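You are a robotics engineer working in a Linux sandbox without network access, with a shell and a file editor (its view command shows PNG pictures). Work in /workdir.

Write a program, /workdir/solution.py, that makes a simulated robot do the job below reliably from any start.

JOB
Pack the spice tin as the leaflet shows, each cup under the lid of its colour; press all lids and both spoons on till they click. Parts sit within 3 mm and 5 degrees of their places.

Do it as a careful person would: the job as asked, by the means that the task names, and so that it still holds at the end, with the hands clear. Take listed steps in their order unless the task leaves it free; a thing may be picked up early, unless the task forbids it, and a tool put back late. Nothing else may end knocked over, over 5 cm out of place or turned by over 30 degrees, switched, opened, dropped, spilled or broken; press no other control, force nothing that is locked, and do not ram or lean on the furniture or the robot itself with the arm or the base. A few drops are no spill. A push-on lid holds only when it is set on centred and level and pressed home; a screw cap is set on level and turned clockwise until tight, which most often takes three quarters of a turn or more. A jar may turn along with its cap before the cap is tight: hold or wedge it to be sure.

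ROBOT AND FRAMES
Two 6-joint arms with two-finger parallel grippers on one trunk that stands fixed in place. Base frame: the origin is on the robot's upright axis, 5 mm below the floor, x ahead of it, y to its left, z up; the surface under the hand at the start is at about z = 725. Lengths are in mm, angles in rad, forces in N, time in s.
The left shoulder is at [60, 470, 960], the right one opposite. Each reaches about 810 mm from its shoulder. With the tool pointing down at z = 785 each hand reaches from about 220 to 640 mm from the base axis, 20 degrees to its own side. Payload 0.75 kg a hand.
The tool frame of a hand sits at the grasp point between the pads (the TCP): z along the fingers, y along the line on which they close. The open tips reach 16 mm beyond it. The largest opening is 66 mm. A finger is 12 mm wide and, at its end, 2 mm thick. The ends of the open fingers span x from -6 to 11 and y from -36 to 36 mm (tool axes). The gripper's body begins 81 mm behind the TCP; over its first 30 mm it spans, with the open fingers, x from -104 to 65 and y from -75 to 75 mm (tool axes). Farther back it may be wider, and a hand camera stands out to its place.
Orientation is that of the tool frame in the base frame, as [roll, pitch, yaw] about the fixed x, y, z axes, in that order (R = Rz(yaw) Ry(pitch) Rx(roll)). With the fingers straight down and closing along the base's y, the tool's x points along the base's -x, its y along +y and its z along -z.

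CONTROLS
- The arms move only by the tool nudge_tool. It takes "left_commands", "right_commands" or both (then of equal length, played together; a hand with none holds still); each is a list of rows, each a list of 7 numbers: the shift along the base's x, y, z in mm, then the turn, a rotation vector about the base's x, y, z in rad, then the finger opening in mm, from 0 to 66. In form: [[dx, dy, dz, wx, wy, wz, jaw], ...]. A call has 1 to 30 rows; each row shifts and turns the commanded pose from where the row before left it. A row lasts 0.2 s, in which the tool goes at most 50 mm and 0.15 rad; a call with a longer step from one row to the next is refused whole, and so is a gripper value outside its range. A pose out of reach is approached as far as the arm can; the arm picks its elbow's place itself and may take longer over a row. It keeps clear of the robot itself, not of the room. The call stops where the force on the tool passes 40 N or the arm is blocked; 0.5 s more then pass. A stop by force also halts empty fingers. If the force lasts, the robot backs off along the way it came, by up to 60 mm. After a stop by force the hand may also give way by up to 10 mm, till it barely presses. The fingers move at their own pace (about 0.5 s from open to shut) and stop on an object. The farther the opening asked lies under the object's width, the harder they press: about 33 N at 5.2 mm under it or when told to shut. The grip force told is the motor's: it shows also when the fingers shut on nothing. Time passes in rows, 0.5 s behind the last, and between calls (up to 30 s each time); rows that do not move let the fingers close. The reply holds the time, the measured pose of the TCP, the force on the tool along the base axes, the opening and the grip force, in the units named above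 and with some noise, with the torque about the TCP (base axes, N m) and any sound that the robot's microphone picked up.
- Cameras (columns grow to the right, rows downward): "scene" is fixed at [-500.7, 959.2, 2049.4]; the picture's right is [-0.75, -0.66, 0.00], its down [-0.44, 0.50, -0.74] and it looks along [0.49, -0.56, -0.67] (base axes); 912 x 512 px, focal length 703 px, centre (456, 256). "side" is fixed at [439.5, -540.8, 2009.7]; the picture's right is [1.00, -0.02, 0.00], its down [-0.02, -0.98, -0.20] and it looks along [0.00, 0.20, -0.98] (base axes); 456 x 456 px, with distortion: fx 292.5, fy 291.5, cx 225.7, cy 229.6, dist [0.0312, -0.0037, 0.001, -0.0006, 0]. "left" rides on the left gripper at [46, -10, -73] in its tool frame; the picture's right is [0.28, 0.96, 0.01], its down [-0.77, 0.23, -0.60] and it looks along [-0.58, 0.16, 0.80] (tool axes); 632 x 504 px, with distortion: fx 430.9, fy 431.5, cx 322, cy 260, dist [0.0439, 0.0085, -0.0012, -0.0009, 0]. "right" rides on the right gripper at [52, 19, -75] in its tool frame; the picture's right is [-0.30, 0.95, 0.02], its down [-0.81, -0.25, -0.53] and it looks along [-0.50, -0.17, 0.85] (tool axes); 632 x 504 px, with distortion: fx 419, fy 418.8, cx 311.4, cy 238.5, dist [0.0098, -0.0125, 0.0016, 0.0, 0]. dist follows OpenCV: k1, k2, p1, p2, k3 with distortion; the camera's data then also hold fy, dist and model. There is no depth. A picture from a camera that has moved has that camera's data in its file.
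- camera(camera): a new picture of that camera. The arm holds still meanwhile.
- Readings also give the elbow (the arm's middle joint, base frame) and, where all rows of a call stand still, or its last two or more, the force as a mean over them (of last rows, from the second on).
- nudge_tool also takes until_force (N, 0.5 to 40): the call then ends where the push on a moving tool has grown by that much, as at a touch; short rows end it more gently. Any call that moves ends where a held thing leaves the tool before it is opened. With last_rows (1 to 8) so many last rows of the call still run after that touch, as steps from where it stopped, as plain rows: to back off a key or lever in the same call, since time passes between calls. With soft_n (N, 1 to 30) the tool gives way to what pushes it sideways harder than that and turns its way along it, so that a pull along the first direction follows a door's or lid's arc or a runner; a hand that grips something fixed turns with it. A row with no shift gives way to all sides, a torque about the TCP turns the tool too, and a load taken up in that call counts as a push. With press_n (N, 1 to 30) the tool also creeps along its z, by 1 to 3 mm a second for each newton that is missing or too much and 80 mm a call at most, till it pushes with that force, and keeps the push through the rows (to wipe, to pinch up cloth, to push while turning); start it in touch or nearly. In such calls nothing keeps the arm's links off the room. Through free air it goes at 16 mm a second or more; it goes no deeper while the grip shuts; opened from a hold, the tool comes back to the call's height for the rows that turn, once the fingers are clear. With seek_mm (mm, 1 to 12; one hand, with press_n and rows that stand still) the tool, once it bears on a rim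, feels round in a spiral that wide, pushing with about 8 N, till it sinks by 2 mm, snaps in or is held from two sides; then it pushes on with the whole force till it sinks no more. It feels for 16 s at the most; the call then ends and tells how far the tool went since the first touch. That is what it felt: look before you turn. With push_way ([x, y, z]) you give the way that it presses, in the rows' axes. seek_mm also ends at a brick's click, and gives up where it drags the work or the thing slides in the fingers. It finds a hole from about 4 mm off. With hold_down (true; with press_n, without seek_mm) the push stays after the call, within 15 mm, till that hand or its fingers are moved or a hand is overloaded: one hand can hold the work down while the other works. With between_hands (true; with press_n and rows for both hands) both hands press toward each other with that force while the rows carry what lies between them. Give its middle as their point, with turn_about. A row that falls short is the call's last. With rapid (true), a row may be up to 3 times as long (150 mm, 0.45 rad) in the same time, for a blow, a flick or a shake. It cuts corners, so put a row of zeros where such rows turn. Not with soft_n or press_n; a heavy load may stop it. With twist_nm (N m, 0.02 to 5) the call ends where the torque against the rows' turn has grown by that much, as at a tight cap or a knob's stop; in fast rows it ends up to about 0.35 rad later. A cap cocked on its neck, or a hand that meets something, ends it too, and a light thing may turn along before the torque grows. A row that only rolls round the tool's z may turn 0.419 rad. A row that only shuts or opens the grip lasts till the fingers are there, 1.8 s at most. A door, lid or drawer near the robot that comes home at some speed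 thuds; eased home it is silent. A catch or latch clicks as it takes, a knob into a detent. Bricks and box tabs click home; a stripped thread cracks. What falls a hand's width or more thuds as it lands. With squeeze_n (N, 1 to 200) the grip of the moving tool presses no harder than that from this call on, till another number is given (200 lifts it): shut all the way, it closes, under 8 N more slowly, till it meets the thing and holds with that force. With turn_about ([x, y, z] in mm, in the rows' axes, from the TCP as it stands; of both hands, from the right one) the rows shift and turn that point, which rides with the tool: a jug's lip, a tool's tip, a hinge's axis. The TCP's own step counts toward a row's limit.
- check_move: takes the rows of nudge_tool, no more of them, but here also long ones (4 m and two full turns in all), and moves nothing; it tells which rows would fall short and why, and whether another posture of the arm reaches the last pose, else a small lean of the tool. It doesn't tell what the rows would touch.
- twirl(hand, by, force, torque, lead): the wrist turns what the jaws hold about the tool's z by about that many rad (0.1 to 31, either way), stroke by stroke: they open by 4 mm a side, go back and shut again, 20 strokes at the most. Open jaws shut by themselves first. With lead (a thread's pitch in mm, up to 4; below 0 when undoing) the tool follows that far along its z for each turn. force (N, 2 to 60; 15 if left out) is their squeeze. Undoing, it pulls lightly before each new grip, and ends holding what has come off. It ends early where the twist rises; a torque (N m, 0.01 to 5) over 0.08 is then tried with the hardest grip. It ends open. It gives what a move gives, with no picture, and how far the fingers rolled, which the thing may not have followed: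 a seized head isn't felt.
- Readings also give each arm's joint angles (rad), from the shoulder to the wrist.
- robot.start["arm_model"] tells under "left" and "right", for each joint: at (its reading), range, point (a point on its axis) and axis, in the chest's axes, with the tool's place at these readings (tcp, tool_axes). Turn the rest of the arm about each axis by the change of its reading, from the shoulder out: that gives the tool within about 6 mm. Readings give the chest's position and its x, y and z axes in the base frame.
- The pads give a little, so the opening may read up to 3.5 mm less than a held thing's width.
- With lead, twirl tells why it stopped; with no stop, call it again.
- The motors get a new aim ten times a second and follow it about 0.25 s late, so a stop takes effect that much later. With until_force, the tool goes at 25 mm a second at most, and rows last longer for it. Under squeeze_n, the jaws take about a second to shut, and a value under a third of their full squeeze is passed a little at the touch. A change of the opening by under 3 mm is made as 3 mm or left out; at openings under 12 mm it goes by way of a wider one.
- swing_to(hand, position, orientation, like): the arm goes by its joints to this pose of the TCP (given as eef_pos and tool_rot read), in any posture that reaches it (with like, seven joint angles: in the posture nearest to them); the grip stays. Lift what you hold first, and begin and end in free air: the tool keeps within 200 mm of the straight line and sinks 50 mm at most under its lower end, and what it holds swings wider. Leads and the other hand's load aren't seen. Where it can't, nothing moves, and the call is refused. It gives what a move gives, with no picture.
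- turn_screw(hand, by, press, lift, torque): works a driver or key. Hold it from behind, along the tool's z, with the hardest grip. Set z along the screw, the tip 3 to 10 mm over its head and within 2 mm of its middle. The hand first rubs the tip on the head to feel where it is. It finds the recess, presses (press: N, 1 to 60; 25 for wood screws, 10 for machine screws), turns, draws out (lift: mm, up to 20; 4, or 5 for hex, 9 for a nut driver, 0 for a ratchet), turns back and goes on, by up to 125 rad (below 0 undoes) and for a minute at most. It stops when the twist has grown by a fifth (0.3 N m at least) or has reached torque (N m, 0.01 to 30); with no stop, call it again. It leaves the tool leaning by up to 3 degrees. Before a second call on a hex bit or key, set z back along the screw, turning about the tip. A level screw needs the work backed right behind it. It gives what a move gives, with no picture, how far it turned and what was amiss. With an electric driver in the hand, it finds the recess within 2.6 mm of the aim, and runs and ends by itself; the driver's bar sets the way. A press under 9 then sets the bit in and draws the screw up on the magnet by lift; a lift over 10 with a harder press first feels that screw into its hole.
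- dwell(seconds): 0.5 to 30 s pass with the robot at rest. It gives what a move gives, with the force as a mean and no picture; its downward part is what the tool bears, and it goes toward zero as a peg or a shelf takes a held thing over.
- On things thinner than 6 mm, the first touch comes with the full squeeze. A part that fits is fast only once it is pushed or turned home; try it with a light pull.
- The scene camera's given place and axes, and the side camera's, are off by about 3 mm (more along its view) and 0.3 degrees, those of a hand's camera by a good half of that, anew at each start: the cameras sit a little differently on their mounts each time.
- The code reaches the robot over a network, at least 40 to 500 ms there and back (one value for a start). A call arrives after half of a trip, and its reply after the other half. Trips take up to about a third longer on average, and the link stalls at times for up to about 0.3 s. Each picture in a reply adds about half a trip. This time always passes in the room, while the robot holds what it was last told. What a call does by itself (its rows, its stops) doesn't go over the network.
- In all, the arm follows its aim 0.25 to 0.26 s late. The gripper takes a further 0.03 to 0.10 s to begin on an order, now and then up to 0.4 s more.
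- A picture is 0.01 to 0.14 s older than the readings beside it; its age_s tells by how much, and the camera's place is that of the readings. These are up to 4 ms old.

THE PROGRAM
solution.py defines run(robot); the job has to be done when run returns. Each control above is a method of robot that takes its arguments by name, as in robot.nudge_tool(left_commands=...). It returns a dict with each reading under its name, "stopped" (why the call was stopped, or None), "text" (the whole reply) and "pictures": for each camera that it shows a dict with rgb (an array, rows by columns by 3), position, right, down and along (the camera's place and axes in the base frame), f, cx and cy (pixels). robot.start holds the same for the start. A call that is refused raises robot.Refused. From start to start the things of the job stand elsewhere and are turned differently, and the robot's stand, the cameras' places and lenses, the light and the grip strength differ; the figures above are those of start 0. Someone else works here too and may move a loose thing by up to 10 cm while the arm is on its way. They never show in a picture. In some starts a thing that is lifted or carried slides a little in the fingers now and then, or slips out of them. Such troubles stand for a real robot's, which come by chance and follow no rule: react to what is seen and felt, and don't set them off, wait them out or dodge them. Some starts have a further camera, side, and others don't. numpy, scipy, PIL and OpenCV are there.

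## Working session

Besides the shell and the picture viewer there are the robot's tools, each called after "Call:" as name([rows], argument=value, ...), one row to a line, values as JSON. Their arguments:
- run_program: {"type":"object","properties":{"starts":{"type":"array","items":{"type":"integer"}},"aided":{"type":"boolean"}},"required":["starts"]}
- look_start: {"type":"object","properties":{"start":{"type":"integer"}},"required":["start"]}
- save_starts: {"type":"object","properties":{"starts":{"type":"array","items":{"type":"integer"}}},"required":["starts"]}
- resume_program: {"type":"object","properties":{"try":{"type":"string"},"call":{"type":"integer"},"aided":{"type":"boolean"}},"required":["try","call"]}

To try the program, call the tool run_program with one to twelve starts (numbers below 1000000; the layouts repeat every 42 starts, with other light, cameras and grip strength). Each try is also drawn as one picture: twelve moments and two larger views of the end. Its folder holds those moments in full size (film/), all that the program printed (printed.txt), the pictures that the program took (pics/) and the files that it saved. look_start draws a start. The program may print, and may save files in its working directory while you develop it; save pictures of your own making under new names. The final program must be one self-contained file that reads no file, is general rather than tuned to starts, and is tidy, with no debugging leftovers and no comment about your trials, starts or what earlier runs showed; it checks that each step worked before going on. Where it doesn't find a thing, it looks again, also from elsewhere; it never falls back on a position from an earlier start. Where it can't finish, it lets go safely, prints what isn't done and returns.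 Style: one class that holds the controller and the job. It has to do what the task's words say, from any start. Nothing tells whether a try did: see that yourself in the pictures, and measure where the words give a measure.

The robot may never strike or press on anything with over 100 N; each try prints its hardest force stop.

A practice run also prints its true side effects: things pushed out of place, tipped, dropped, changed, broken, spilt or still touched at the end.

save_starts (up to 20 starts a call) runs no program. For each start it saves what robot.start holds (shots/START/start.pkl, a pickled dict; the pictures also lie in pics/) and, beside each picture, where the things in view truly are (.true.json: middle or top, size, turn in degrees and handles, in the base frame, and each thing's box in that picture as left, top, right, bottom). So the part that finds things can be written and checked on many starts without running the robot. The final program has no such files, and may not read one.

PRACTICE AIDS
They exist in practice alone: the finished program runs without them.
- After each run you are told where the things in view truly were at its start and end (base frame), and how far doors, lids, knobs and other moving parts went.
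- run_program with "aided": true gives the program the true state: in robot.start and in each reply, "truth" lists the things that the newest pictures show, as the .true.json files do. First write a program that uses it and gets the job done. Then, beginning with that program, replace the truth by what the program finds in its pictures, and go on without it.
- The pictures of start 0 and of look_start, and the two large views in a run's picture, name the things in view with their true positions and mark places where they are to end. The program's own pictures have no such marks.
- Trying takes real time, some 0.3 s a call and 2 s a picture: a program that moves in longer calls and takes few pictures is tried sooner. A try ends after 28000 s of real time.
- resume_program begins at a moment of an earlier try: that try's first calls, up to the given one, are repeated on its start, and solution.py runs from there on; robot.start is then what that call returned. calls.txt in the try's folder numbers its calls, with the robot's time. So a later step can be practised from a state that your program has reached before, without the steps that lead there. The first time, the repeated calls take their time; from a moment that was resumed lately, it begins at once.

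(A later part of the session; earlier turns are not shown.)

View /workdir/v/a.png

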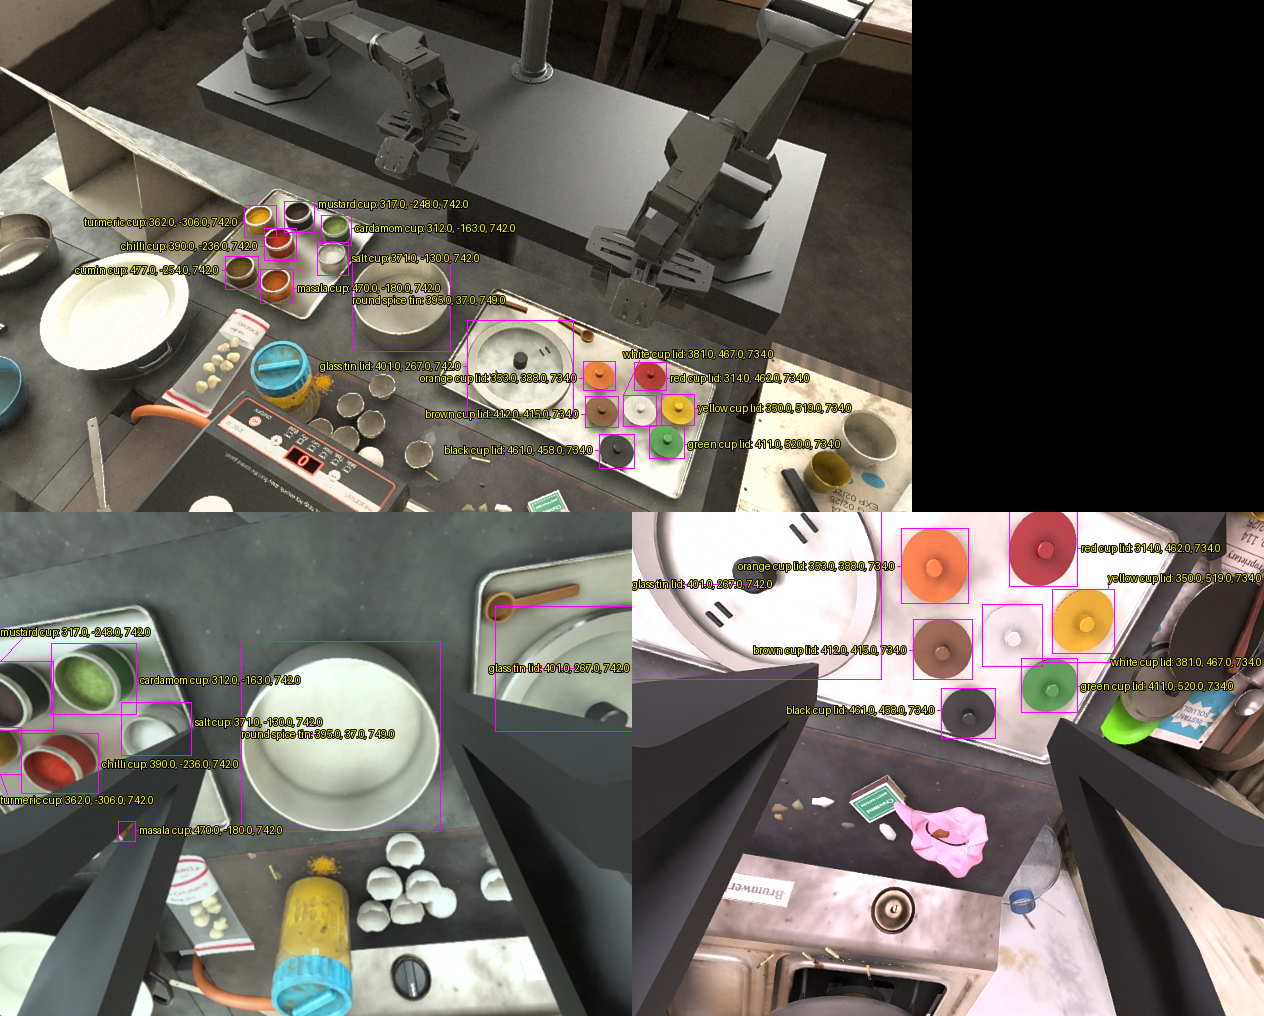

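View /workdir/v/b.png

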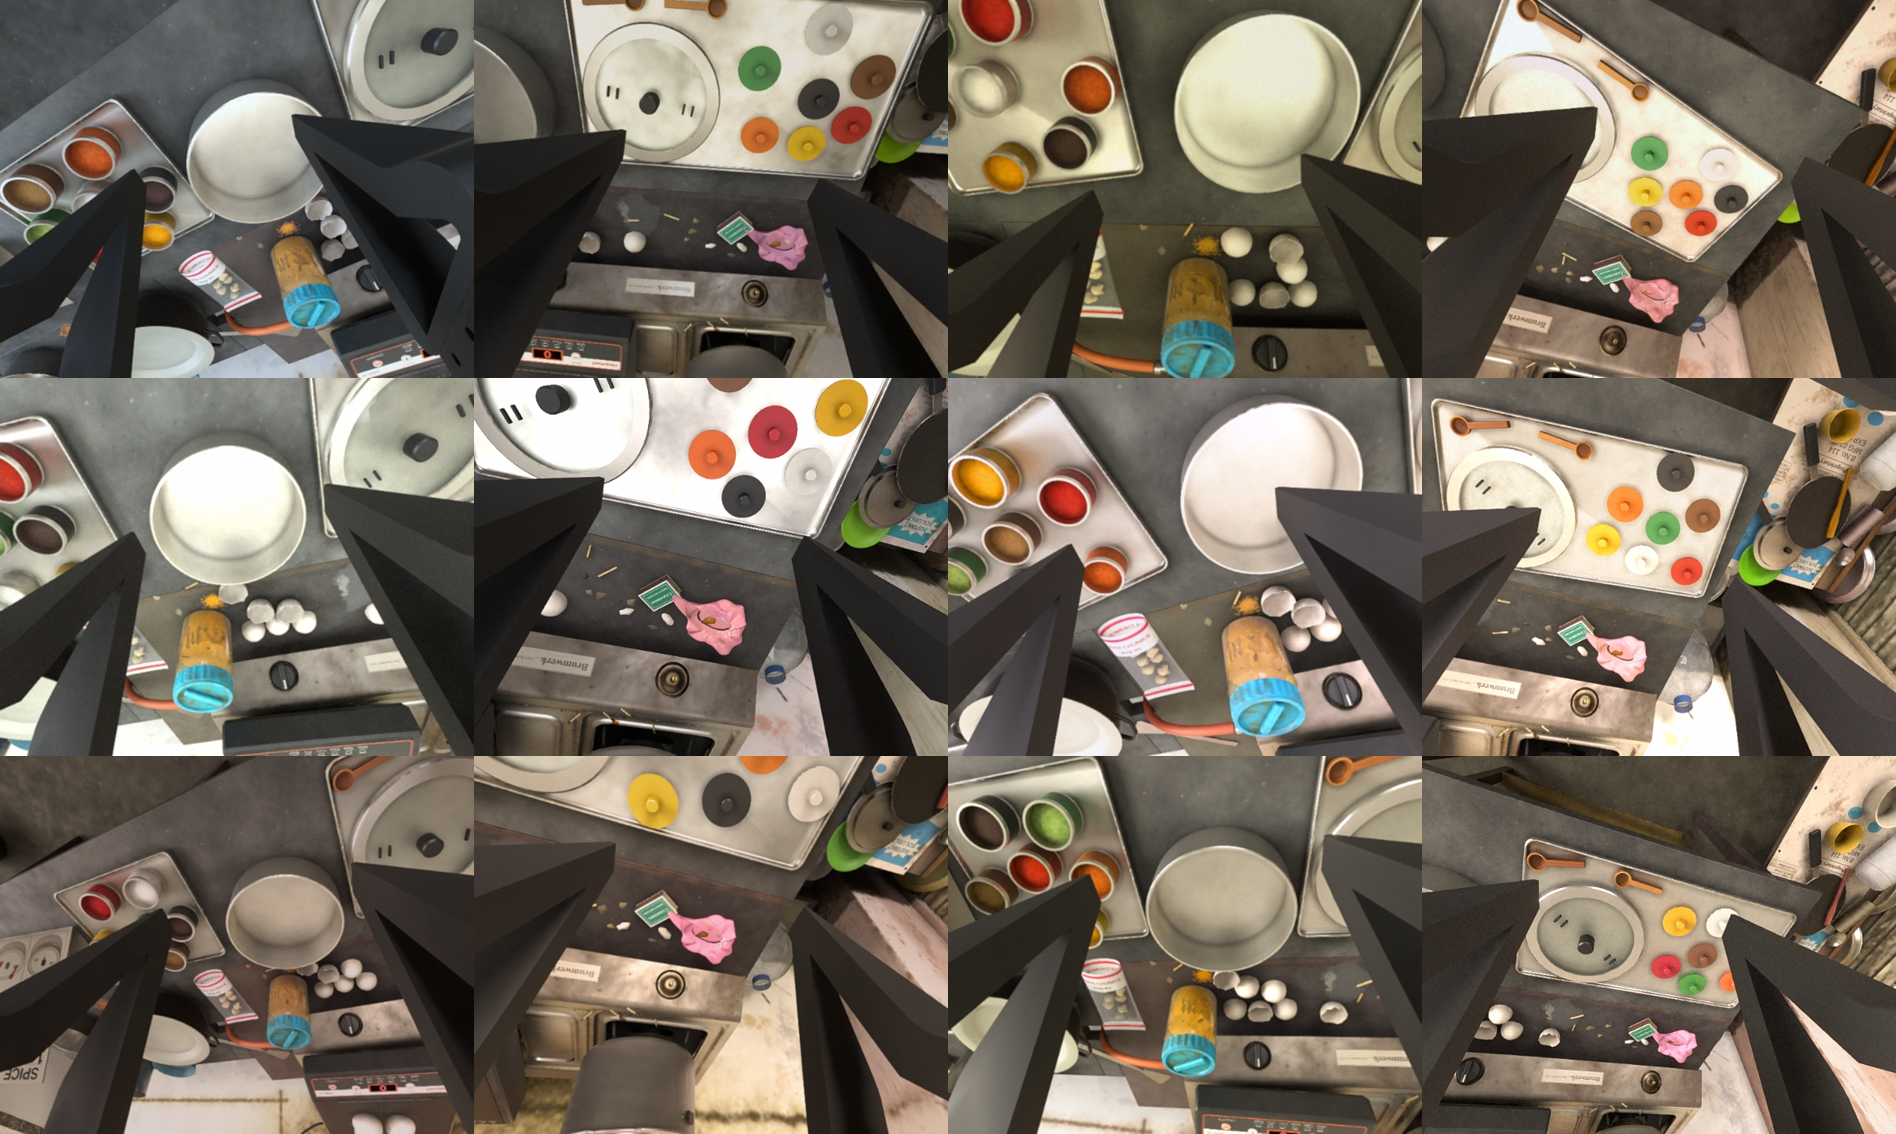

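```bash
cd /workdir && cat > solution.py <<'E'
import numpy as np, pickle, time, os
from scipy.spatial.transform import Rotation as Rot
LOG=[]
def run(robot):
    r=robot.start
    print(os.cpu_count(), [m for m in dir(robot) if not m.startswith('_')])
    T={t['name']:t for t in r['truth']}
    print(list(T))
    def call(name,**k):
        nonlocal r
        t=time.time()
        q=getattr(robot,name)(**k)
        LOG.append((name,k,q))
        print(name,{a:b for a,b in k.items() if 'commands' not in a},'real %.2f'%(time.time()-t),list(q.get('pictures',{})),q.get('stopped'),q.get('clock'))
        if 'left_eef_pos' in q: r=q
        return q
    def show(h): print('   ',h,r[h+'_eef_pos'],r[h+'_tool_rot'],r[h+'_ft_force'],r[h+'_gripper_width'],r[h+'_joint angles'])
    def mv(h,d,w=(0,0,0),jaw=66,hold=0):
        d=np.array(d,float);w=np.array(w,float)
        n=int(max(1,np.ceil(np.linalg.norm(d)/30),np.ceil(np.linalg.norm(w)/0.12)))
        q=call('nudge_tool',**{h+'_commands':[list(d/n)+list(w/n)+[jaw]]*n+[[0]*6+[jaw]]*hold})
        print('    d',d.round(1),w.round(3));show(h)
        return q
    show('right')
    q=mv('right',[0,0,0]);print(q['text']);print(q.keys())
    q=call('camera',camera='right');print(q['text']);print(q.keys())
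    mv('right',[0,0,0]);mv('right',[0,0,-100]);mv('right',[0,0,0]);mv('right',[0,0,0])
    for i in range(6): mv('right',[1,0,0])
    for i in range(8): mv('right',[-1,0,0])
    for i in range(6): mv('right',[0,0,2])
    for i in range(6): mv('right',[0,0,-2])
    q=call('check_move',right_commands=[[400,0,0,0,0,0,66]]);print(q)
    def goto(h,p,jaw=66):
        mv(h,np.array(p)-np.array(r[h+'_eef_pos']),jaw=jaw)
        q=call('camera',camera=h); print([t['name'] for t in q.get('truth',[])])
    c=lambda n,z,dx=0,dy=0:[T[n]['centre'][0]+dx,T[n]['centre'][1]+dy,z]
    goto('right',c('mustard cup',930))
    goto('right',c('masala cup',850))
    goto('right',c('masala cup',805))
    goto('left',c('white cup lid',850))
    goto('left',c('brown cup lid',790))
    goto('left',c('glass tin lid',900))
    goto('left',c('glass tin lid',810))
    goto('left',c('glass tin lid',810,-60))
    goto('left',c('glass tin lid',790,-100,30))
    goto('left',c('glass tin lid',790,-100,30),jaw=30)
    goto('left',c('glass tin lid',790,-100,30),jaw=0)
    goto('left',c('glass tin lid',780,-10,55),jaw=40)
    pickle.dump(LOG,open('log.pkl','wb'))
E
```

```text
(no output)
```

Call:
run_program(starts=[0], aided=true)

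```text
start 0: the program ran to its end; ended at 44 s after 57 calls; force stops 0; side effects: none; picture: runs/004_start0/film.png
truly, at the start (base frame, mm): round spice tin middle [425.0, -130.0, 754.0], turned 1.0 degrees; salt cup middle [438.0, -470.0, 747.0], turned -66.0 degrees; turmeric cup middle [562.0, -338.0, 747.0], turned -172.0 degrees; mustard cup middle [493.0, -369.0, 747.0], turned -179.0 degrees; chilli cup middle [495.0, -303.0, 747.0], turned 42.0 degrees; cardamom cup middle [529.0, -441.0, 747.0], turned 22.0 degrees; masala cup middle [423.0, -315.0, 747.0], turned -122.0 degrees; cumin cup middle [397.0, -383.0, 747.0], turned 148.0 degrees; white cup lid middle [498.0, 296.0, 739.0], turned 113.0 degrees; yellow cup lid middle [579.0, 277.0, 739.0], turned -145.0 degrees; black cup lid middle [527.0, 230.0, 739.0], turned -134.0 degrees; red cup lid middle [433.0, 237.0, 739.0], turned 148.0 degrees; green cup lid middle [554.0, 338.0, 739.0], turned -153.0 degrees; orange cup lid middle [441.0, 376.0, 739.0], turned -38.0 degrees; brown cup lid middle [437.0, 307.0, 739.0], turned 89.0 degrees; glass tin lid middle [479.0, 94.0, 747.0], turned -168.0 degrees
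truly, at the end (base frame, mm): round spice tin middle [425.0, -130.0, 754.0], turned 1.0 degrees; salt cup middle [438.0, -470.0, 747.0], turned -66.0 degrees; turmeric cup middle [562.0, -338.0, 747.0], turned -172.0 degrees; mustard cup middle [493.0, -369.0, 747.0], turned -179.0 degrees; chilli cup middle [495.0, -303.0, 747.0], turned 42.0 degrees; cardamom cup middle [529.0, -441.0, 747.0], turned 22.0 degrees; masala cup middle [423.0, -315.0, 747.0], turned -122.0 degrees; cumin cup middle [397.0, -383.0, 747.0], turned 148.0 degrees; white cup lid middle [498.0, 296.0, 739.0], turned 113.0 degrees; yellow cup lid middle [579.0, 277.0, 739.0], turned -145.0 degrees; black cup lid middle [527.0, 230.0, 739.0], turned -134.0 degrees; red cup lid middle [433.0, 237.0, 739.0], turned 148.0 degrees; green cup lid middle [554.0, 338.0, 739.0], turned -153.0 degrees; orange cup lid middle [441.0, 376.0, 739.0], turned -38.0 degrees; brown cup lid middle [437.0, 307.0, 739.0], turned 89.0 degrees; glass tin lid middle [479.0, 94.0, 747.0], turned -168.0 degrees
9.9   2.3  -4.9] [0. 0. 0.]
    left [415.9, 98.2, 791.5] [3.108, -0.028, 3.14] [16.4, -16.6, -4.8] 65.9 [0.808, 0.796, 0.0, 1.244, -0.003, 1.143, 0.806]
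camera {'camera': 'left'} real 0.92 ['left'] None None
['round spice tin', 'salt cup', 'turmeric cup', 'mustard cup', 'chilli cup', 'cardamom cup', 'masala cup', 'cumin cup', 'white cup lid', 'yellow cup lid', 'black cup lid', 'red cup lid', 'green cup lid', 'orange cup lid', 'brown cup lid', 'glass tin lid']
nudge_tool {} real 0.59 [] None 39.5
    d [-36.9  25.8  -1.5] [0. 0. 0.]
    left [379.6, 123.9, 794.5] [3.11, -0.024, 3.141] [13.8, -13.6, -5.0] 65.9 [0.827, 0.656, 0.0, 1.508, -0.003, 1.019, 0.827]
camera {'camera': 'left'} real 0.62 ['left'] None None
['round spice tin', 'salt cup', 'turmeric cup', 'mustard cup', 'chilli cup', 'cardamom cup', 'masala cup', 'cumin cup', 'white cup lid', 'yellow cup lid', 'black cup lid', 'red cup lid', 'green cup lid', 'orange cup lid', 'brown cup lid', 'glass tin lid']
nudge_tool {} real 0.80 [] None 40.9
    d [-0.6  0.1 -4.5] [0. 0. 0.]
    left [377.8, 124.1, 792.1] [3.115, -0.019, 3.14] [12.7, -13.1, -4.8] 30.0 [0.829, 0.653, 0.0, 1.522, -0.003, 1.0, 0.829]
camera {'camera': 'left'} real 0.63 ['left'] None None
['round spice tin', 'salt cup', 'turmeric cup', 'mustard cup', 'chilli cup', 'cardamom cup', 'masala cup', 'cumin cup', 'white cup lid', 'yellow cup lid', 'black cup lid', 'red cup lid', 'green cup lid', 'orange cup lid', 'brown cup lid', 'glass tin lid']
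nudge_tool {} real 0.71 [] None 42.3
    d [ 1.2 -0.1 -2.1] [0. 0. 0.]
    left [378.1, 123.7, 791.0] [3.121, -0.014, 3.14] [9.6, -9.9, -4.2] 0.0 [0.829, 0.653, 0.0, 1.527, -0.003, 0.988, 0.829]
camera {'camera': 'left'} real 0.59 ['left'] None None
['round spice tin', 'salt cup', 'turmeric cup', 'mustard cup', 'chilli cup', 'cardamom cup', 'masala cup', 'cumin cup', 'white cup lid', 'yellow cup lid', 'black cup lid', 'red cup lid', 'green cup lid', 'orange cup lid', 'brown cup lid', 'glass tin lid']
nudge_tool {} real 0.80 [] None 43.7
    d [ 90.9  25.3 -11. ] [0. 0. 0.]
    left [469.0, 145.5, 789.4] [3.135, -0.006, 3.14] [-17.3, 13.2, 1.7] 40.2 [0.672, 0.801, 0.0, 1.243, -0.002, 1.107, 0.67]
camera {'camera': 'left'} real 0.78 ['left'] None None
['round spice tin', 'salt cup', 'turmeric cup', 'mustard cup', 'chilli cup', 'cardamom cup', 'masala cup', 'cumin cup', 'white cup lid', 'yellow cup lid', 'black cup lid', 'red cup lid', 'green cup lid', 'orange cup lid', 'brown cup lid', 'glass tin lid']
```

```bash
cd /workdir; ls runs/004_start0 runs/004_start0/pics | head -60; grep -v "^\['round" runs/004_start0/printed.txt | grep -v "^nudge_tool" | cut -c1-400 | head -130
```

```text
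runs/004_start0:
calls.txt
film
film.png
log.pkl
pics
printed.txt
solution.py

runs/004_start0/pics:
000_left.json
000_left.png
000_right.json
000_right.png
000_scene.json
000_scene.png
000_side.json
000_side.png
002_right.json
002_right.png
040_right.json
040_right.png
042_right.json
042_right.png
044_right.json
044_right.png
046_left.json
046_left.png
049_left.json
049_left.png
051_left.json
051_left.png
053_left.json
053_left.png
056_left.json
056_left.png
058_left.json
058_left.png
060_left.json
060_left.png
062_left.json
062_left.png
065_left.json
065_left.png
2 ['Refused', 'start']
    right [338.0, -108.0, 1046.8] [-3.131, -0.007, -3.141] [-0.5, -0.9, 0.0] 65.9 [0.916, 0.356, 0.0, 1.127, 0.0, 1.67, 0.915]
    d [0. 0. 0.] [0. 0. 0.]
    right [338.0, -107.1, 1046.8] [-3.135, -0.005, 3.141] [7.1, 9.6, 6.4] 65.9 [0.916, 0.356, 0.0, 1.129, 0.0, 1.669, 0.915]
clock: 0.8
left_eef_pos: [449.0, 271.4, 965.8]
left_tool_rot: [3.135, -0.012, 3.14]
left_ft_force: [-3.3, 1.0, -2.9]
left_mean force: [-2.2, 0.63, -1.35]
left_moment: [-0.24, -0.25, 0.01]
left_gripper_width: 65.9
left_finger_force: 0.0
left_joint angles: [0.471, 0.302, 0.0, 1.48, 0.0, 1.374, 0.469]
left_elbow: [190.0, 402.9, 1229.0]
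right_eef_pos: [338.0, -107.1, 1046.8]
right_tool_rot: [-3.135, -0.005, 3.141]
right_ft_force: [7.1, 9.6, 6.4]
right_mean force: [5.02, 7.43, 5.78]
right_moment: [-0.47, 0.18, -0.02]
right_gripper_width: 65.9
right_finger_force: 0.1
right_joint angles: [0.916, 0.356, 0.0, 1.129, 0.0, 1.669, 0.915]
right_elbow: [156.9, -343.0, 1221.0]
right joints allow a turn about the tool's z of: [2.094, -3.84]
chest position: [0.0, -0.1, 960.2]
chest axes: [[1.0, 0.0, 0.0], [0.0, 1.0, 0.0], [0.0, 0.0, 1.0]]
dict_keys(['stopped', 'text', 'clock', 'left_eef_pos', 'left_tool_rot', 'left_ft_force', 'left_mean force', 'left_moment', 'left_gripper_width', 'left_finger_force', 'left_joint angles', 'left_elbow', 'right_eef_pos', 'right_tool_rot', 'right_ft_force', 'right_mean force', 'right_moment', 'right_gripper_width', 'right_finger_force', 'right_joint angles', 'right_elbow', "right joints allow a turn a
camera {'camera': 'right'} real 0.80 ['right'] None None
taken
dict_keys(['stopped', 'text', 'taken', 'truth', 'pictures'])
    d [0. 0. 0.] [0. 0. 0.]
    right [338.0, -107.1, 1046.8] [-3.135, -0.005, 3.141] [6.2, 8.9, 7.6] 65.9 [0.916, 0.356, 0.0, 1.129, 0.0, 1.669, 0.915]
    d [   0.    0. -100.] [0. 0. 0.]
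    right [336.7, -109.1, 953.9] [3.14, 0.002, 3.141] [1.8, 2.5, 4.6] 65.9 [0.916, 0.361, 0.0, 1.431, 0.0, 1.347, 0.915]
    d [0. 0. 0.] [0. 0. 0.]
    right [336.5, -109.5, 953.0] [3.14, 0.0, 3.141] [1.8, 1.4, 6.0] 65.9 [0.916, 0.361, 0.0, 1.435, 0.0, 1.346, 0.915]
    d [0. 0. 0.] [0. 0. 0.]
    right [336.5, -109.5, 953.0] [3.14, 0.0, 3.141] [1.9, 2.4, 6.5] 65.9 [0.916, 0.361, 0.0, 1.435, 0.0, 1.346, 0.915]
    d [1. 0. 0.] [0. 0. 0.]
    right [336.4, -109.3, 952.1] [3.141, 0.0, 3.141] [-3.3, -2.7, 3.0] 65.9 [0.916, 0.363, 0.0, 1.435, 0.0, 1.346, 0.915]
    d [1. 0. 0.] [0. 0. 0.]
    right [336.4, -109.4, 951.2] [-3.14, -0.002, 3.141] [-7.2, -8.9, -1.7] 65.9 [0.916, 0.367, 0.0, 1.435, 0.0, 1.346, 0.915]
    d [1. 0. 0.] [0. 0. 0.]
    right [337.0, -109.7, 950.2] [-3.138, -0.004, 3.141] [-10.8, -11.4, -2.9] 65.9 [0.915, 0.368, 0.0, 1.433, 0.0, 1.346, 0.915]
    d [1. 0. 0.] [0. 0. 0.]
    right [337.1, -109.8, 950.1] [-3.138, -0.004, 3.141] [-11.1, -12.5, -2.7] 65.9 [0.915, 0.368, 0.0, 1.433, 0.0, 1.346, 0.913]
    d [1. 0. 0.] [0. 0. 0.]
    right [338.3, -108.2, 949.9] [-3.14, -0.002, 3.141] [-10.5, -12.2, -3.9] 65.9 [0.915, 0.372, 0.0, 1.426, 0.0, 1.346, 0.913]
    d [1. 0. 0.] [0. 0. 0.]
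    right [339.3, -107.8, 950.4] [-3.14, -0.002, 3.141] [-10.1, -12.2, -3.9] 65.9 [0.913, 0.375, 0.0, 1.422, 0.0, 1.347, 0.911]
    d [-1.  0.  0.] [0. 0. 0.]
    right [339.3, -107.8, 950.4] [-3.14, -0.002, 3.141] [-5.4, -7.5, -2.3] 65.9 [0.913, 0.375, 0.0, 1.422, 0.0, 1.347, 0.911]
    d [-1.  0.  0.] [0. 0. 0.]
    right [339.3, -107.8, 950.4] [-3.14, -0.002, 3.141] [-6.8, -8.1, -1.9] 65.9 [0.913, 0.375, 0.0, 1.422, 0.0, 1.347, 0.911]
    d [-1.  0.  0.] [0. 0. 0.]
    right [339.3, -107.8, 950.4] [-3.14, -0.002, 3.141] [-1.5, -0.6, -0.1] 65.9 [0.913, 0.375, 0.0, 1.422, 0.0, 1.347, 0.911]
    d [-1.  0.  0.] [0. 0. 0.]
    right [339.3, -107.8, 950.4] [-3.14, -0.002, 3.141] [-1.9, -2.2, 0.7] 65.9 [0.913, 0.375, 0.0, 1.422, 0.0, 1.347, 0.911]
    d [-1.  0.  0.] [0. 0. 0.]
    right [338.6, -109.2, 949.1] [-3.136, -0.004, 3.141] [5.3, 5.5, 3.2] 65.9 [0.913, 0.375, 0.0, 1.426, 0.0, 1.347, 0.911]
    d [-1.  0.  0.] [0. 0. 0.]
    right [338.5, -109.2, 948.9] [-3.136, -0.004, -3.14] [6.4, 4.9, 3.6] 65.9 [0.913, 0.375, 0.0, 1.428, 0.0, 1.347, 0.911]
    d [-1.  0.  0.] [0. 0. 0.]
    right [336.9, -109.3, 947.8] [-3.133, -0.007, -3.14] [6.7, 7.4, 2.7] 65.9 [0.916, 0.375, 0.0, 1.431, 0.0, 1.347, 0.915]
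    d [-1.  0.  0.] [0. 0. 0.]
    right [335.5, -109.3, 947.1] [-3.131, -0.009, -3.142] [7.3, 7.6, 2.6] 65.9 [0.918, 0.375, 0.0, 1.435, 0.0, 1.347, 0.916]
    d [0. 0. 2.] [0. 0. 0.]
    right [335.0, -109.7, 946.4] [-3.129, -0.01, -3.141] [3.8, 2.7, -0.3] 65.9 [0.918, 0.375, 0.0, 1.436, 0.0, 1.347, 0.916]
    d [0. 0. 2.] [0. 0. 0.]
    right [335.0, -109.7, 946.3] [-3.129, -0.01, -3.141] [2.9, 3.0, -1.9] 65.9 [0.918, 0.375, 0.0, 1.436, 0.0, 1.347, 0.916]
    d [0. 0. 2.] [0. 0. 0.]
    right [334.4, -110.7, 946.7] [-3.123, -0.014, 3.142] [-3.8, -4.8, -5.7] 65.9 [0.918, 0.375, 0.0, 1.436, 0.0, 1.354, 0.916]
    d [0. 0. 2.] [0. 0. 0.]
    right [334.4, -110.4, 948.4] [-3.123, -0.015, 3.142] [-2.6, -5.3, -6.2] 65.9 [0.918, 0.375, 0.0, 1.429, 0.0, 1.363, 0.916]
    d [0. 0. 2.] [0. 0. 0.]
    right [334.3, -110.4, 949.6] [-3.123, -0.015, 3.142] [-3.3, -4.1, -6.2] 65.9 [0.918, 0.375, 0.0, 1.426, 0.0, 1.367, 0.916]
    d [0. 0. 2.] [0. 0. 0.]
    right [334.0, -110.8, 949.8] [-3.119, -0.017, 3.141] [-1.0, -3.1, -7.2] 65.9 [0.918, 0.375, 0.0, 1.424, 0.0, 1.372, 0.916]
    d [ 0.  0. -2.] [0. 0. 0.]
    right [333.9, -110.8, 949.8] [-3.119, -0.017, 3.141] [-0.3, -1.0, -5.3] 65.9 [0.918, 0.375, 0.0, 1.424, 0.0, 1.372, 0.916]
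    d [ 0.  0. -2.] [0. 0. 0.]
    right [333.7, -110.6, 949.8] [-3.119, -0.017, 3.141] [3.7, 2.0, -2.4] 65.9 [0.92, 0.375, 0.0, 1.424, 0.0, 1.372, 0.918]
    d [ 0.  0. -2.] [0. 0. 0.]
    right [334.3, -109.9, 949.8] [-3.125, -0.014, -3.142] [6.8, 9.3, 1.8] 65.9 [0.92, 0.375, 0.0, 1.424, 0.0, 1.367, 0.918]
    d [ 0.  0. -2.] [0. 0. 0.]
    right [334.9, -109.4, 949.0] [-3.126, -0.012, 3.141] [8.0, 9.9, 3.2] 65.9 [0.92, 0.375, 0.0, 1.428, 0.0, 1.36, 0.918]
    d [ 0.  0. -2.] [0. 0. 0.]
    right [334.5, -110.0, 946.6] [-3.126, -0.012, 3.141] [7.6, 10.4, 3.9] 65.9 [0.92, 0.375, 0.0, 1.435, 0.0, 1.351, 0.918]
    d [ 0.  0. -2.] [0. 0. 0.]
    right [334.7, -109.7, 946.1] [-3.128, -0.01, 3.141] [7.7, 8.2, 3.8] 65.9 [0.92, 0.375, 0.0, 1.436, 0.0, 1.347, 0.918]
check_move {} real 0.10 [] None None
{'stopped': None, 'text': 'right hand would fall short: row 1 (row 1: the arm is stretched; short by 226.0 mm and 0.0 rad; no clear posture reaches the last pose from here)', 'right hand would fall short': 'row 1 (row 1: the arm is stretched; short by 226.0 mm and 0.0 rad; no clear posture reaches the last pose from here)', 'truth': [{'name': 'round spice tin', 'centre': [425.0, -130.0, 754.0], 's
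    d [ 158.3 -259.3  -16.1] [0. 0. 0.]
    right [490.1, -368.6, 936.1] [3.14, -0.005, -3.14] [-16.1, -3.2, -2.8] 65.9 [0.23, 0.339, 0.0, 1.527, 0.003, 1.279, 0.227]
camera {'camera': 'right'} real 0.91 ['right'] None None
    d [-67.1  53.6 -86.1] [0. 0. 0.]
    right [423.4, -318.3, 846.0] [-3.138, -0.012, -3.14] [7.8, 2.1, 1.7] 65.9 [0.394, 0.335, 0.0, 1.871, 0.003, 0.949, 0.389]
camera {'camera': 'right'} real 0.66 ['right'] None None
    d [ -0.4   3.3 -41. ] [0. 0. 0.]
    right [425.9, -314.5, 811.4] [3.138, 0.002, -3.14] [2.8, 0.5, 4.8] 65.9 [0.401, 0.408, 0.0, 1.894, 0.003, 0.836, 0.396]
camera {'camera': 'right'} real 0.65 ['right'] None None
    d [  49.    24.6 -115.8] [0. 0. 0.]
    left [494.6, 296.0, 854.7] [3.138, -0.009, -3.141] [-7.2, 1.8, 3.0] 65.9 [0.38, 0.527, 0.0, 1.51, 0.0, 1.115, 0.38]
camera {'camera': 'left'} real 0.68 ['left'] None None
    d [-57.6  11.  -64.7] [0. 0. 0.]
    left [436.3, 308.9, 780.2] [3.128, -0.032, -3.141] [15.0, -5.8, -7.6] 65.9 [0.405, 0.525, 0.0, 1.82, -0.002, 0.831, 0.405]
camera {'camera': 'left'} real 0.87 ['left'] None None
    d [  42.7 -214.9  119.8] [0. 0. 0.]
    left [484.2, 94.2, 903.4] [3.131, -0.009, 3.14] [-23.0, 21.0, -3.8] 65.9 [0.726, 0.883, 0.0, 0.689, -0.002, 1.583, 0.724]
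camera {'camera': 'left'} real 0.66 ['left'] None None
    d [ -5.2  -0.2 -93.4] [0. 0. 0.]
    left [478.9, 91.7, 814.9] [3.136, -0.002, 3.14] [5.9, -3.8, 4.4] 65.9 [0.735, 0.927, 0.0, 0.908, -0.002, 1.312, 0.733]
camera {'camera': 'left'} real 0.63 ['left'] None None
    d [-59.9   2.3  -4.9] [0. 0. 0.]
    left [415.9, 98.2, 791.5] [3.108, -0.028, 3.14] [16.4, -16.6, -4.8] 65.9 [0.808, 0.796, 0.0, 1.244, -0.003, 1.143, 0.806]
camera {'camera': 'left'} real 0.92 ['left'] None None
    d [-36.9  25.8  -1.5] [0. 0. 0.]
    left [379.6, 123.9, 794.5] [3.11, -0.024, 3.141] [13.8, -13.6, -5.0] 65.9 [0.827, 0.656, 0.0, 1.508, -0.003, 1.019, 0.827]
camera {'camera': 'left'} real 0.62 ['left'] None None
    d [-0.6  0.1 -4.5] [0. 0. 0.]
    left [377.8, 124.1, 792.1] [3.115, -0.019, 3.14] [12.7, -13.1, -4.8] 30.0 [0.829, 0.653, 0.0, 1.522, -0.003, 1.0, 0.829]
camera {'camera': 'left'} real 0.63 ['left'] None None
    d [ 1.2 -0.1 -2.1] [0. 0. 0.]
    left [378.1, 123.7, 791.0] [3.121, -0.014, 3.14] [9.6, -9.9, -4.2] 0.0 [0.829, 0.653, 0.0, 1.527, -0.003, 0.988, 0.829]
camera {'camera': 'left'} real 0.59 ['left'] None None
    d [ 90.9  25.3 -11. ] [0. 0. 0.]
    left [469.0, 145.5, 789.4] [3.135, -0.006, 3.14] [-17.3, 13.2, 1.7] 40.2 [0.672, 0.801, 0.0, 1.243, -0.002, 1.107, 0.67]
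camera {'camera': 'left'} real 0.78 ['left'] None None
```

```bash
cd /workdir && cat > v/mont.py <<'E'
import sys
from PIL import Image, ImageDraw
# usage: mont.py out cols scale files...
out,cols,sc=sys.argv[1],int(sys.argv[2]),float(sys.argv[3])
ims=[Image.open(f).convert('RGB') for f in sys.argv[4:]]
ims=[m.resize((int(m.width*sc),int(m.height*sc)),Image.LANCZOS) for m in ims]
w=max(m.width for m in ims);h=max(m.height for m in ims)
c=Image.new('RGB',(w*cols,h*((len(ims)+cols-1)//cols)))
for i,m in enumerate(ims):
    ImageDraw.Draw(m).text((3,3),sys.argv[4+i].split('/')[-1],fill=(0,255,255))
    c.paste(m,(w*(i%cols),h*(i//cols)))
c.save(out)
E
P=runs/004_start0/pics; python3 v/mont.py v/a.png 3 1 $P/040_right.png $P/042_right.png $P/044_right.png $P/049_left.png $P/053_left.png $P/058_left.png $P/060_left.png $P/062_left.png $P/065_left.png
```

```text
(no output)
```

View /workdir/v/a.png

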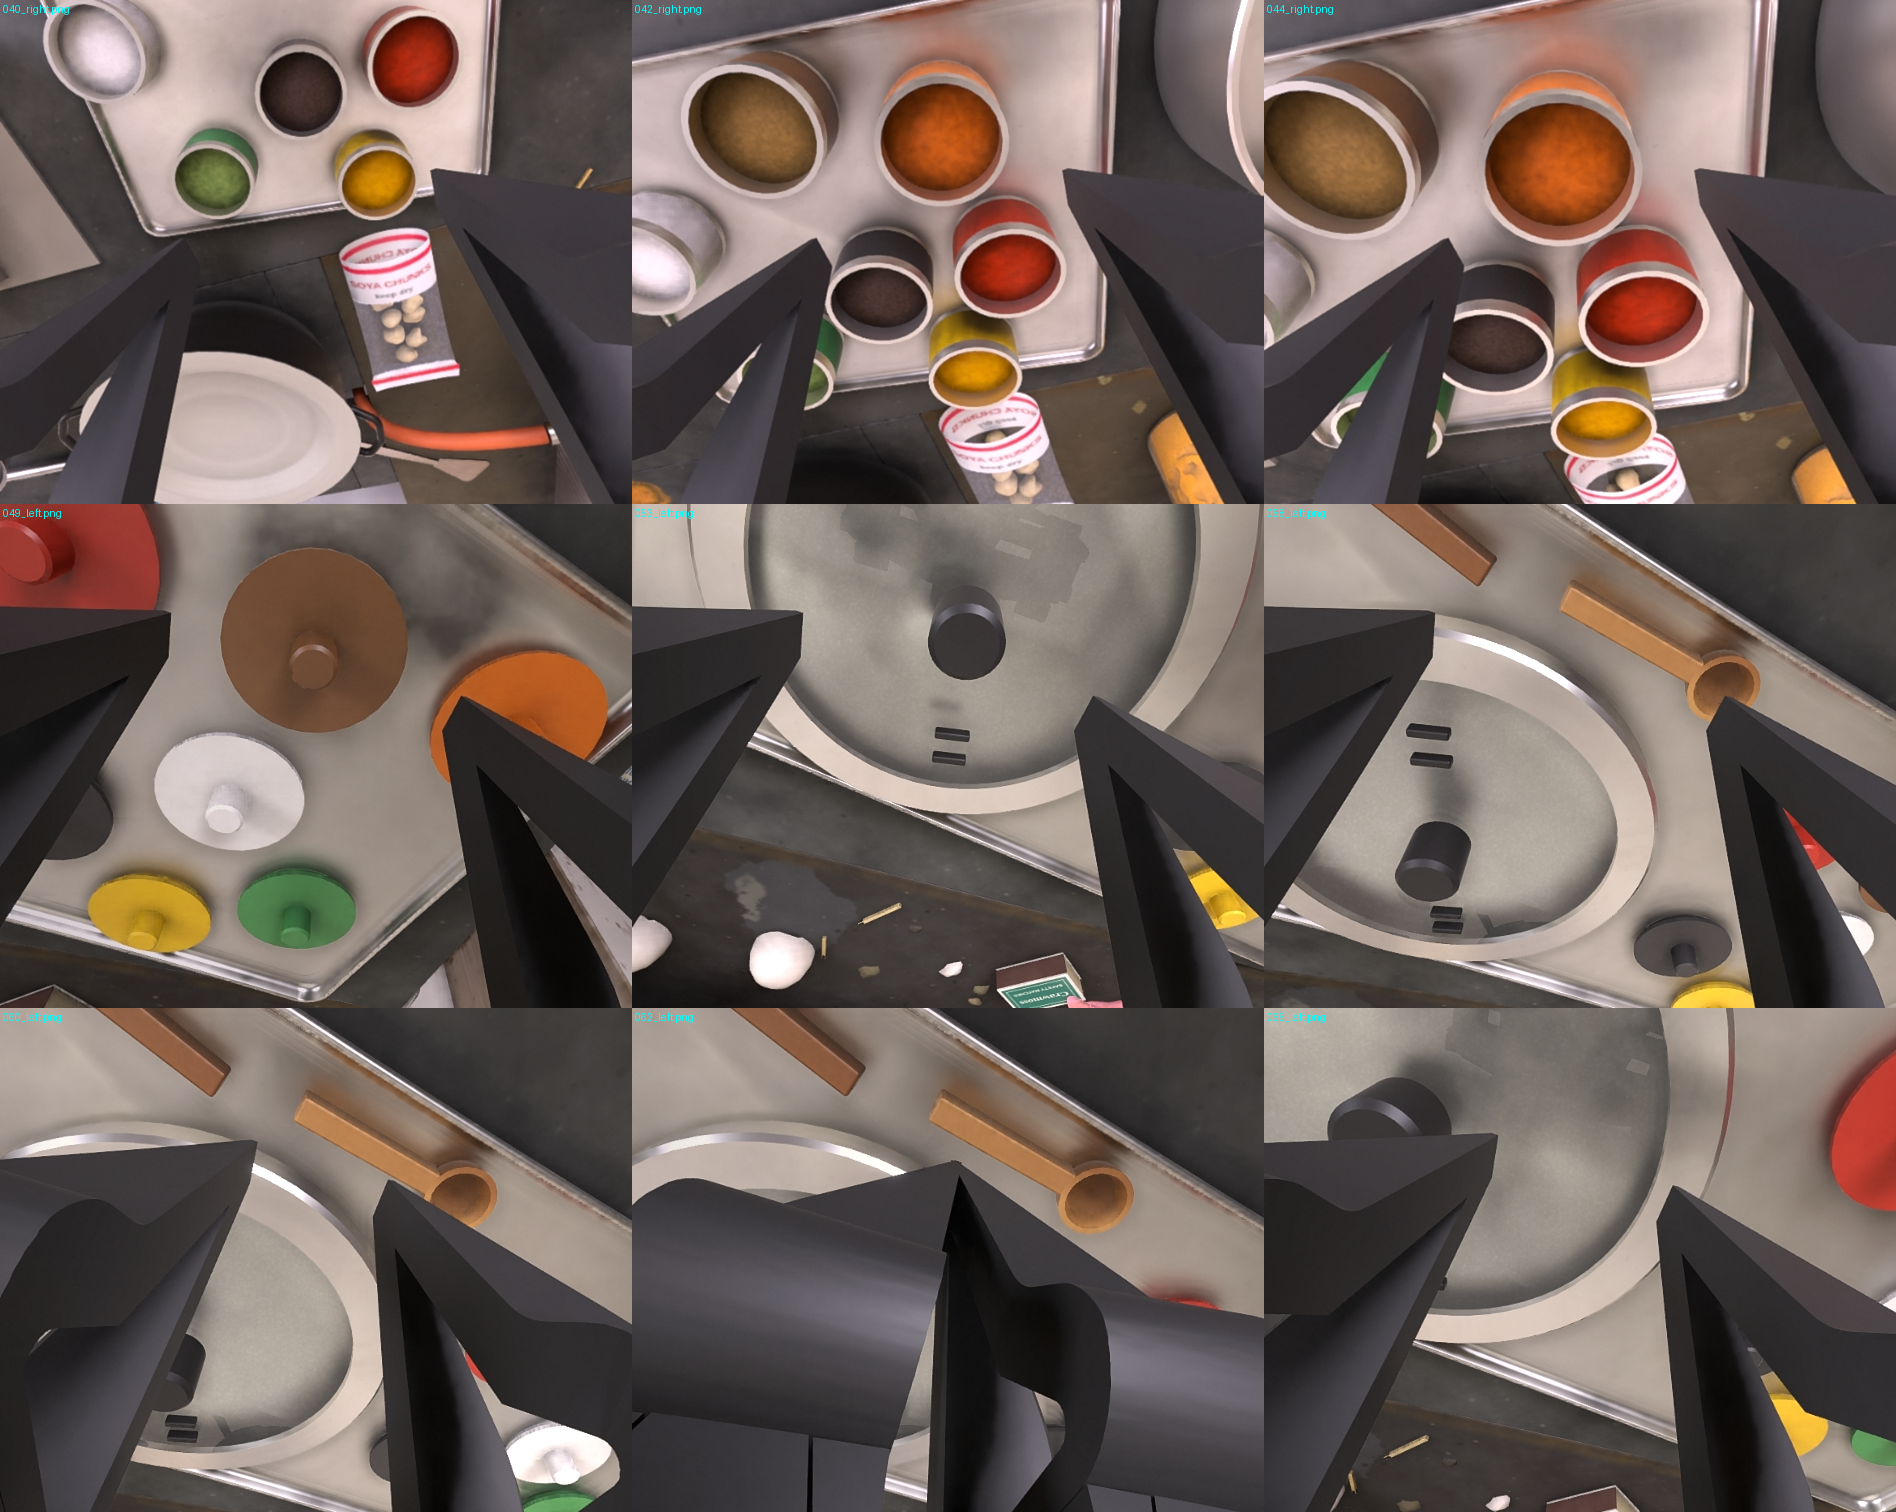

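```bash
cd /workdir && cat > v/reach.py <<'E'
from PIL import Image
import pickle,json,numpy as np,cv2
L=np.array([60,470]);R=np.array([60,-470])
tiles=[]
for i in range(40):
    d=pickle.load(open(f'/workdir/shots/{i}/start.pkl','rb'))
    t=json.load(open(f'/workdir/shots/{i}/pics/000_scene.true.json'))['things']
    t={x['name']:x for x in t}
    cups=np.array([x['centre'][:2] for n,x in t.items() if n.endswith('cup')])
    lids=np.array([x['centre'][:2] for n,x in t.items() if n.endswith('cup lid')])
    tin=np.array(t['round spice tin']['centre'][:2]);g=np.array(t['glass tin lid']['centre'][:2])
    n=lambda a:np.linalg.norm(a,axis=-1).round().astype(int)
    print(i,'tin R,L',n(tin-R),n(tin-L),' glass R,L',n(g-R),n(g-L),' cups R',n(cups-R).min(),n(cups-R).max(),' lids L',n(lids-L).min(),n(lids-L).max(),'z',t['round spice tin']['foot_top_z'][0], 'tilt',max(x['tilt'] for x in t.values()), 'mingap',(np.sort(np.linalg.norm(cups[:,None]-cups,axis=-1),1)[:,1].min()-t['salt cup']['size'][0]).round())
    p=d['pictures']['side']
    if -p['along'][2]<-d['pictures']['scene']['along'][2]: p=d['pictures']['scene']
    s=2.2
    X,Y=np.meshgrid(np.arange(800,150,-s),np.arange(650,-700,-s),indexing='ij')
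    P=np.stack([X,Y,X*0+735],-1)-p['position']
    z=P@p['along'];u=P@p['right']/z;v=P@p['down']/z
    k=1+p.get('dist',[0])[0]*(u*u+v*v)
    im=cv2.remap(p['rgb'],(u*k*p['f']+p['cx']).astype('f'),(v*k*p['f']+p['cy']).astype('f'),cv2.INTER_CUBIC)
    for c in (L,R):
        cv2.circle(im,(int((650-c[1])/s),int((800-c[0])/s)),int(590/s),(255,0,0),1)
        cv2.circle(im,(int((650-c[1])/s),int((800-c[0])/s)),int(690/s),(0,255,255),1)
    cv2.putText(im,str(i),(5,25),0,1,(255,255,0),2)
    tiles.append(im)
sel=[0,2,7,8,9,10,21,24,25,27,29,30,36,11,34]
tiles=[tiles[i] for i in sel]
Image.fromarray(np.vstack([np.hstack(tiles[r*3:r*3+3]) for r in range(5)])).save('v/a.png')
E
python3 v/reach.py
```

```text
0 tin R,L 499 702  glass R,L 703 563  cups R 348 519  lids L 392 554 z 725.0 tilt 0 mingap 12.0
1 tin R,L 581 668  glass R,L 734 466  cups R 363 522  lids L 243 395 z 724.0 tilt 0 mingap 16.0
2 tin R,L 455 776  glass R,L 622 639  cups R 252 393  lids L 496 640 z 719.0 tilt 0 mingap 17.0
3 tin R,L 547 676  glass R,L 690 501  cups R 304 472  lids L 282 426 z 714.0 tilt 0 mingap 12.0
4 tin R,L 608 547  glass R,L 812 397  cups R 340 502  lids L 254 401 z 721.0 tilt 0 mingap 16.0
5 tin R,L 622 585  glass R,L 820 433  cups R 340 515  lids L 258 393 z 711.0 tilt 0 mingap 16.0
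6 tin R,L 583 704  glass R,L 699 503  cups R 353 508  lids L 275 468 z 727.0 tilt 0 mingap 13.0
7 tin R,L 541 774  glass R,L 685 611  cups R 289 460  lids L 438 576 z 717.0 tilt 0 mingap 12.0
8 tin R,L 606 691  glass R,L 821 576  cups R 441 595  lids L 393 540 z 719.0 tilt 0 mingap 14.0
9 tin R,L 640 667  glass R,L 850 535  cups R 466 604  lids L 358 481 z 727.0 tilt 0 mingap 14.0
10 tin R,L 691 606  glass R,L 898 509  cups R 465 638  lids L 386 534 z 714.0 tilt 0 mingap 13.0
11 tin R,L 473 578  glass R,L 692 416  cups R 304 476  lids L 177 313 z 725.0 tilt 0 mingap 12.0
12 tin R,L 636 684  glass R,L 808 541  cups R 366 549  lids L 413 562 z 723.0 tilt 0 mingap 13.0
13 tin R,L 431 707  glass R,L 675 530  cups R 350 506  lids L 287 425 z 718.0 tilt 0 mingap 13.0
14 tin R,L 548 763  glass R,L 705 616  cups R 302 459  lids L 471 626 z 714.0 tilt 0 mingap 21.0
15 tin R,L 550 655  glass R,L 693 452  cups R 301 471  lids L 226 374 z 719.0 tilt 0 mingap 18.0
16 tin R,L 555 733  glass R,L 734 618  cups R 294 468  lids L 455 591 z 725.0 tilt 0 mingap 15.0
17 tin R,L 575 612  glass R,L 767 509  cups R 278 447  lids L 378 532 z 729.0 tilt 0 mingap 18.0
18 tin R,L 567 720  glass R,L 723 536  cups R 319 505  lids L 316 457 z 727.0 tilt 0 mingap 13.0
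19 tin R,L 616 646  glass R,L 798 504  cups R 479 617  lids L 300 447 z 713.0 tilt 0 mingap 14.0
20 tin R,L 516 680  glass R,L 713 567  cups R 270 448  lids L 373 532 z 712.0 tilt 0 mingap 18.0
21 tin R,L 584 713  glass R,L 818 580  cups R 333 517  lids L 452 601 z 710.0 tilt 0 mingap 12.0
22 tin R,L 533 777  glass R,L 690 621  cups R 303 462  lids L 432 568 z 715.0 tilt 0 mingap 12.0
23 tin R,L 654 707  glass R,L 840 576  cups R 394 564  lids L 415 556 z 726.0 tilt 0 mingap 15.0
24 tin R,L 651 761  glass R,L 819 610  cups R 397 598  lids L 486 623 z 720.0 tilt 0 mingap 14.0
25 tin R,L 619 807  glass R,L 709 602  cups R 478 616  lids L 317 496 z 718.0 tilt 0 mingap 13.0
26 tin R,L 514 748  glass R,L 707 622  cups R 278 431  lids L 471 625 z 729.0 tilt 0 mingap 13.0
27 tin R,L 576 735  glass R,L 818 618  cups R 464 604  lids L 427 564 z 718.0 tilt 0 mingap 13.0
28 tin R,L 620 650  glass R,L 815 494  cups R 495 635  lids L 310 456 z 711.0 tilt 0 mingap 11.0
29 tin R,L 666 567  glass R,L 891 489  cups R 396 562  lids L 343 473 z 715.0 tilt 0 mingap 16.0
30 tin R,L 679 573  glass R,L 833 414  cups R 475 627  lids L 204 356 z 718.0 tilt 0 mingap 13.0
31 tin R,L 501 695  glass R,L 739 595  cups R 298 499  lids L 410 555 z 718.0 tilt 0 mingap 15.0
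32 tin R,L 508 649  glass R,L 718 528  cups R 240 437  lids L 334 499 z 712.0 tilt 0 mingap 14.0
33 tin R,L 582 563  glass R,L 780 412  cups R 315 526  lids L 221 364 z 728.0 tilt 0 mingap 31.0
34 tin R,L 599 534  glass R,L 831 367  cups R 367 532  lids L 222 378 z 726.0 tilt 0 mingap 13.0
35 tin R,L 499 603  glass R,L 712 450  cups R 265 445  lids L 259 396 z 726.0 tilt 0 mingap 12.0
36 tin R,L 441 803  glass R,L 626 640  cups R 207 372  lids L 475 618 z 718.0 tilt 0 mingap 19.0
37 tin R,L 627 572  glass R,L 824 453  cups R 384 580  lids L 332 477 z 724.0 tilt 0 mingap 19.0
38 tin R,L 626 617  glass R,L 839 514  cups R 362 553  lids L 391 544 z 727.0 tilt 0 mingap 12.0
39 tin R,L 557 598  glass R,L 756 462  cups R 351 517  lids L 276 414 z 712.0 tilt 0 mingap 14.0
```

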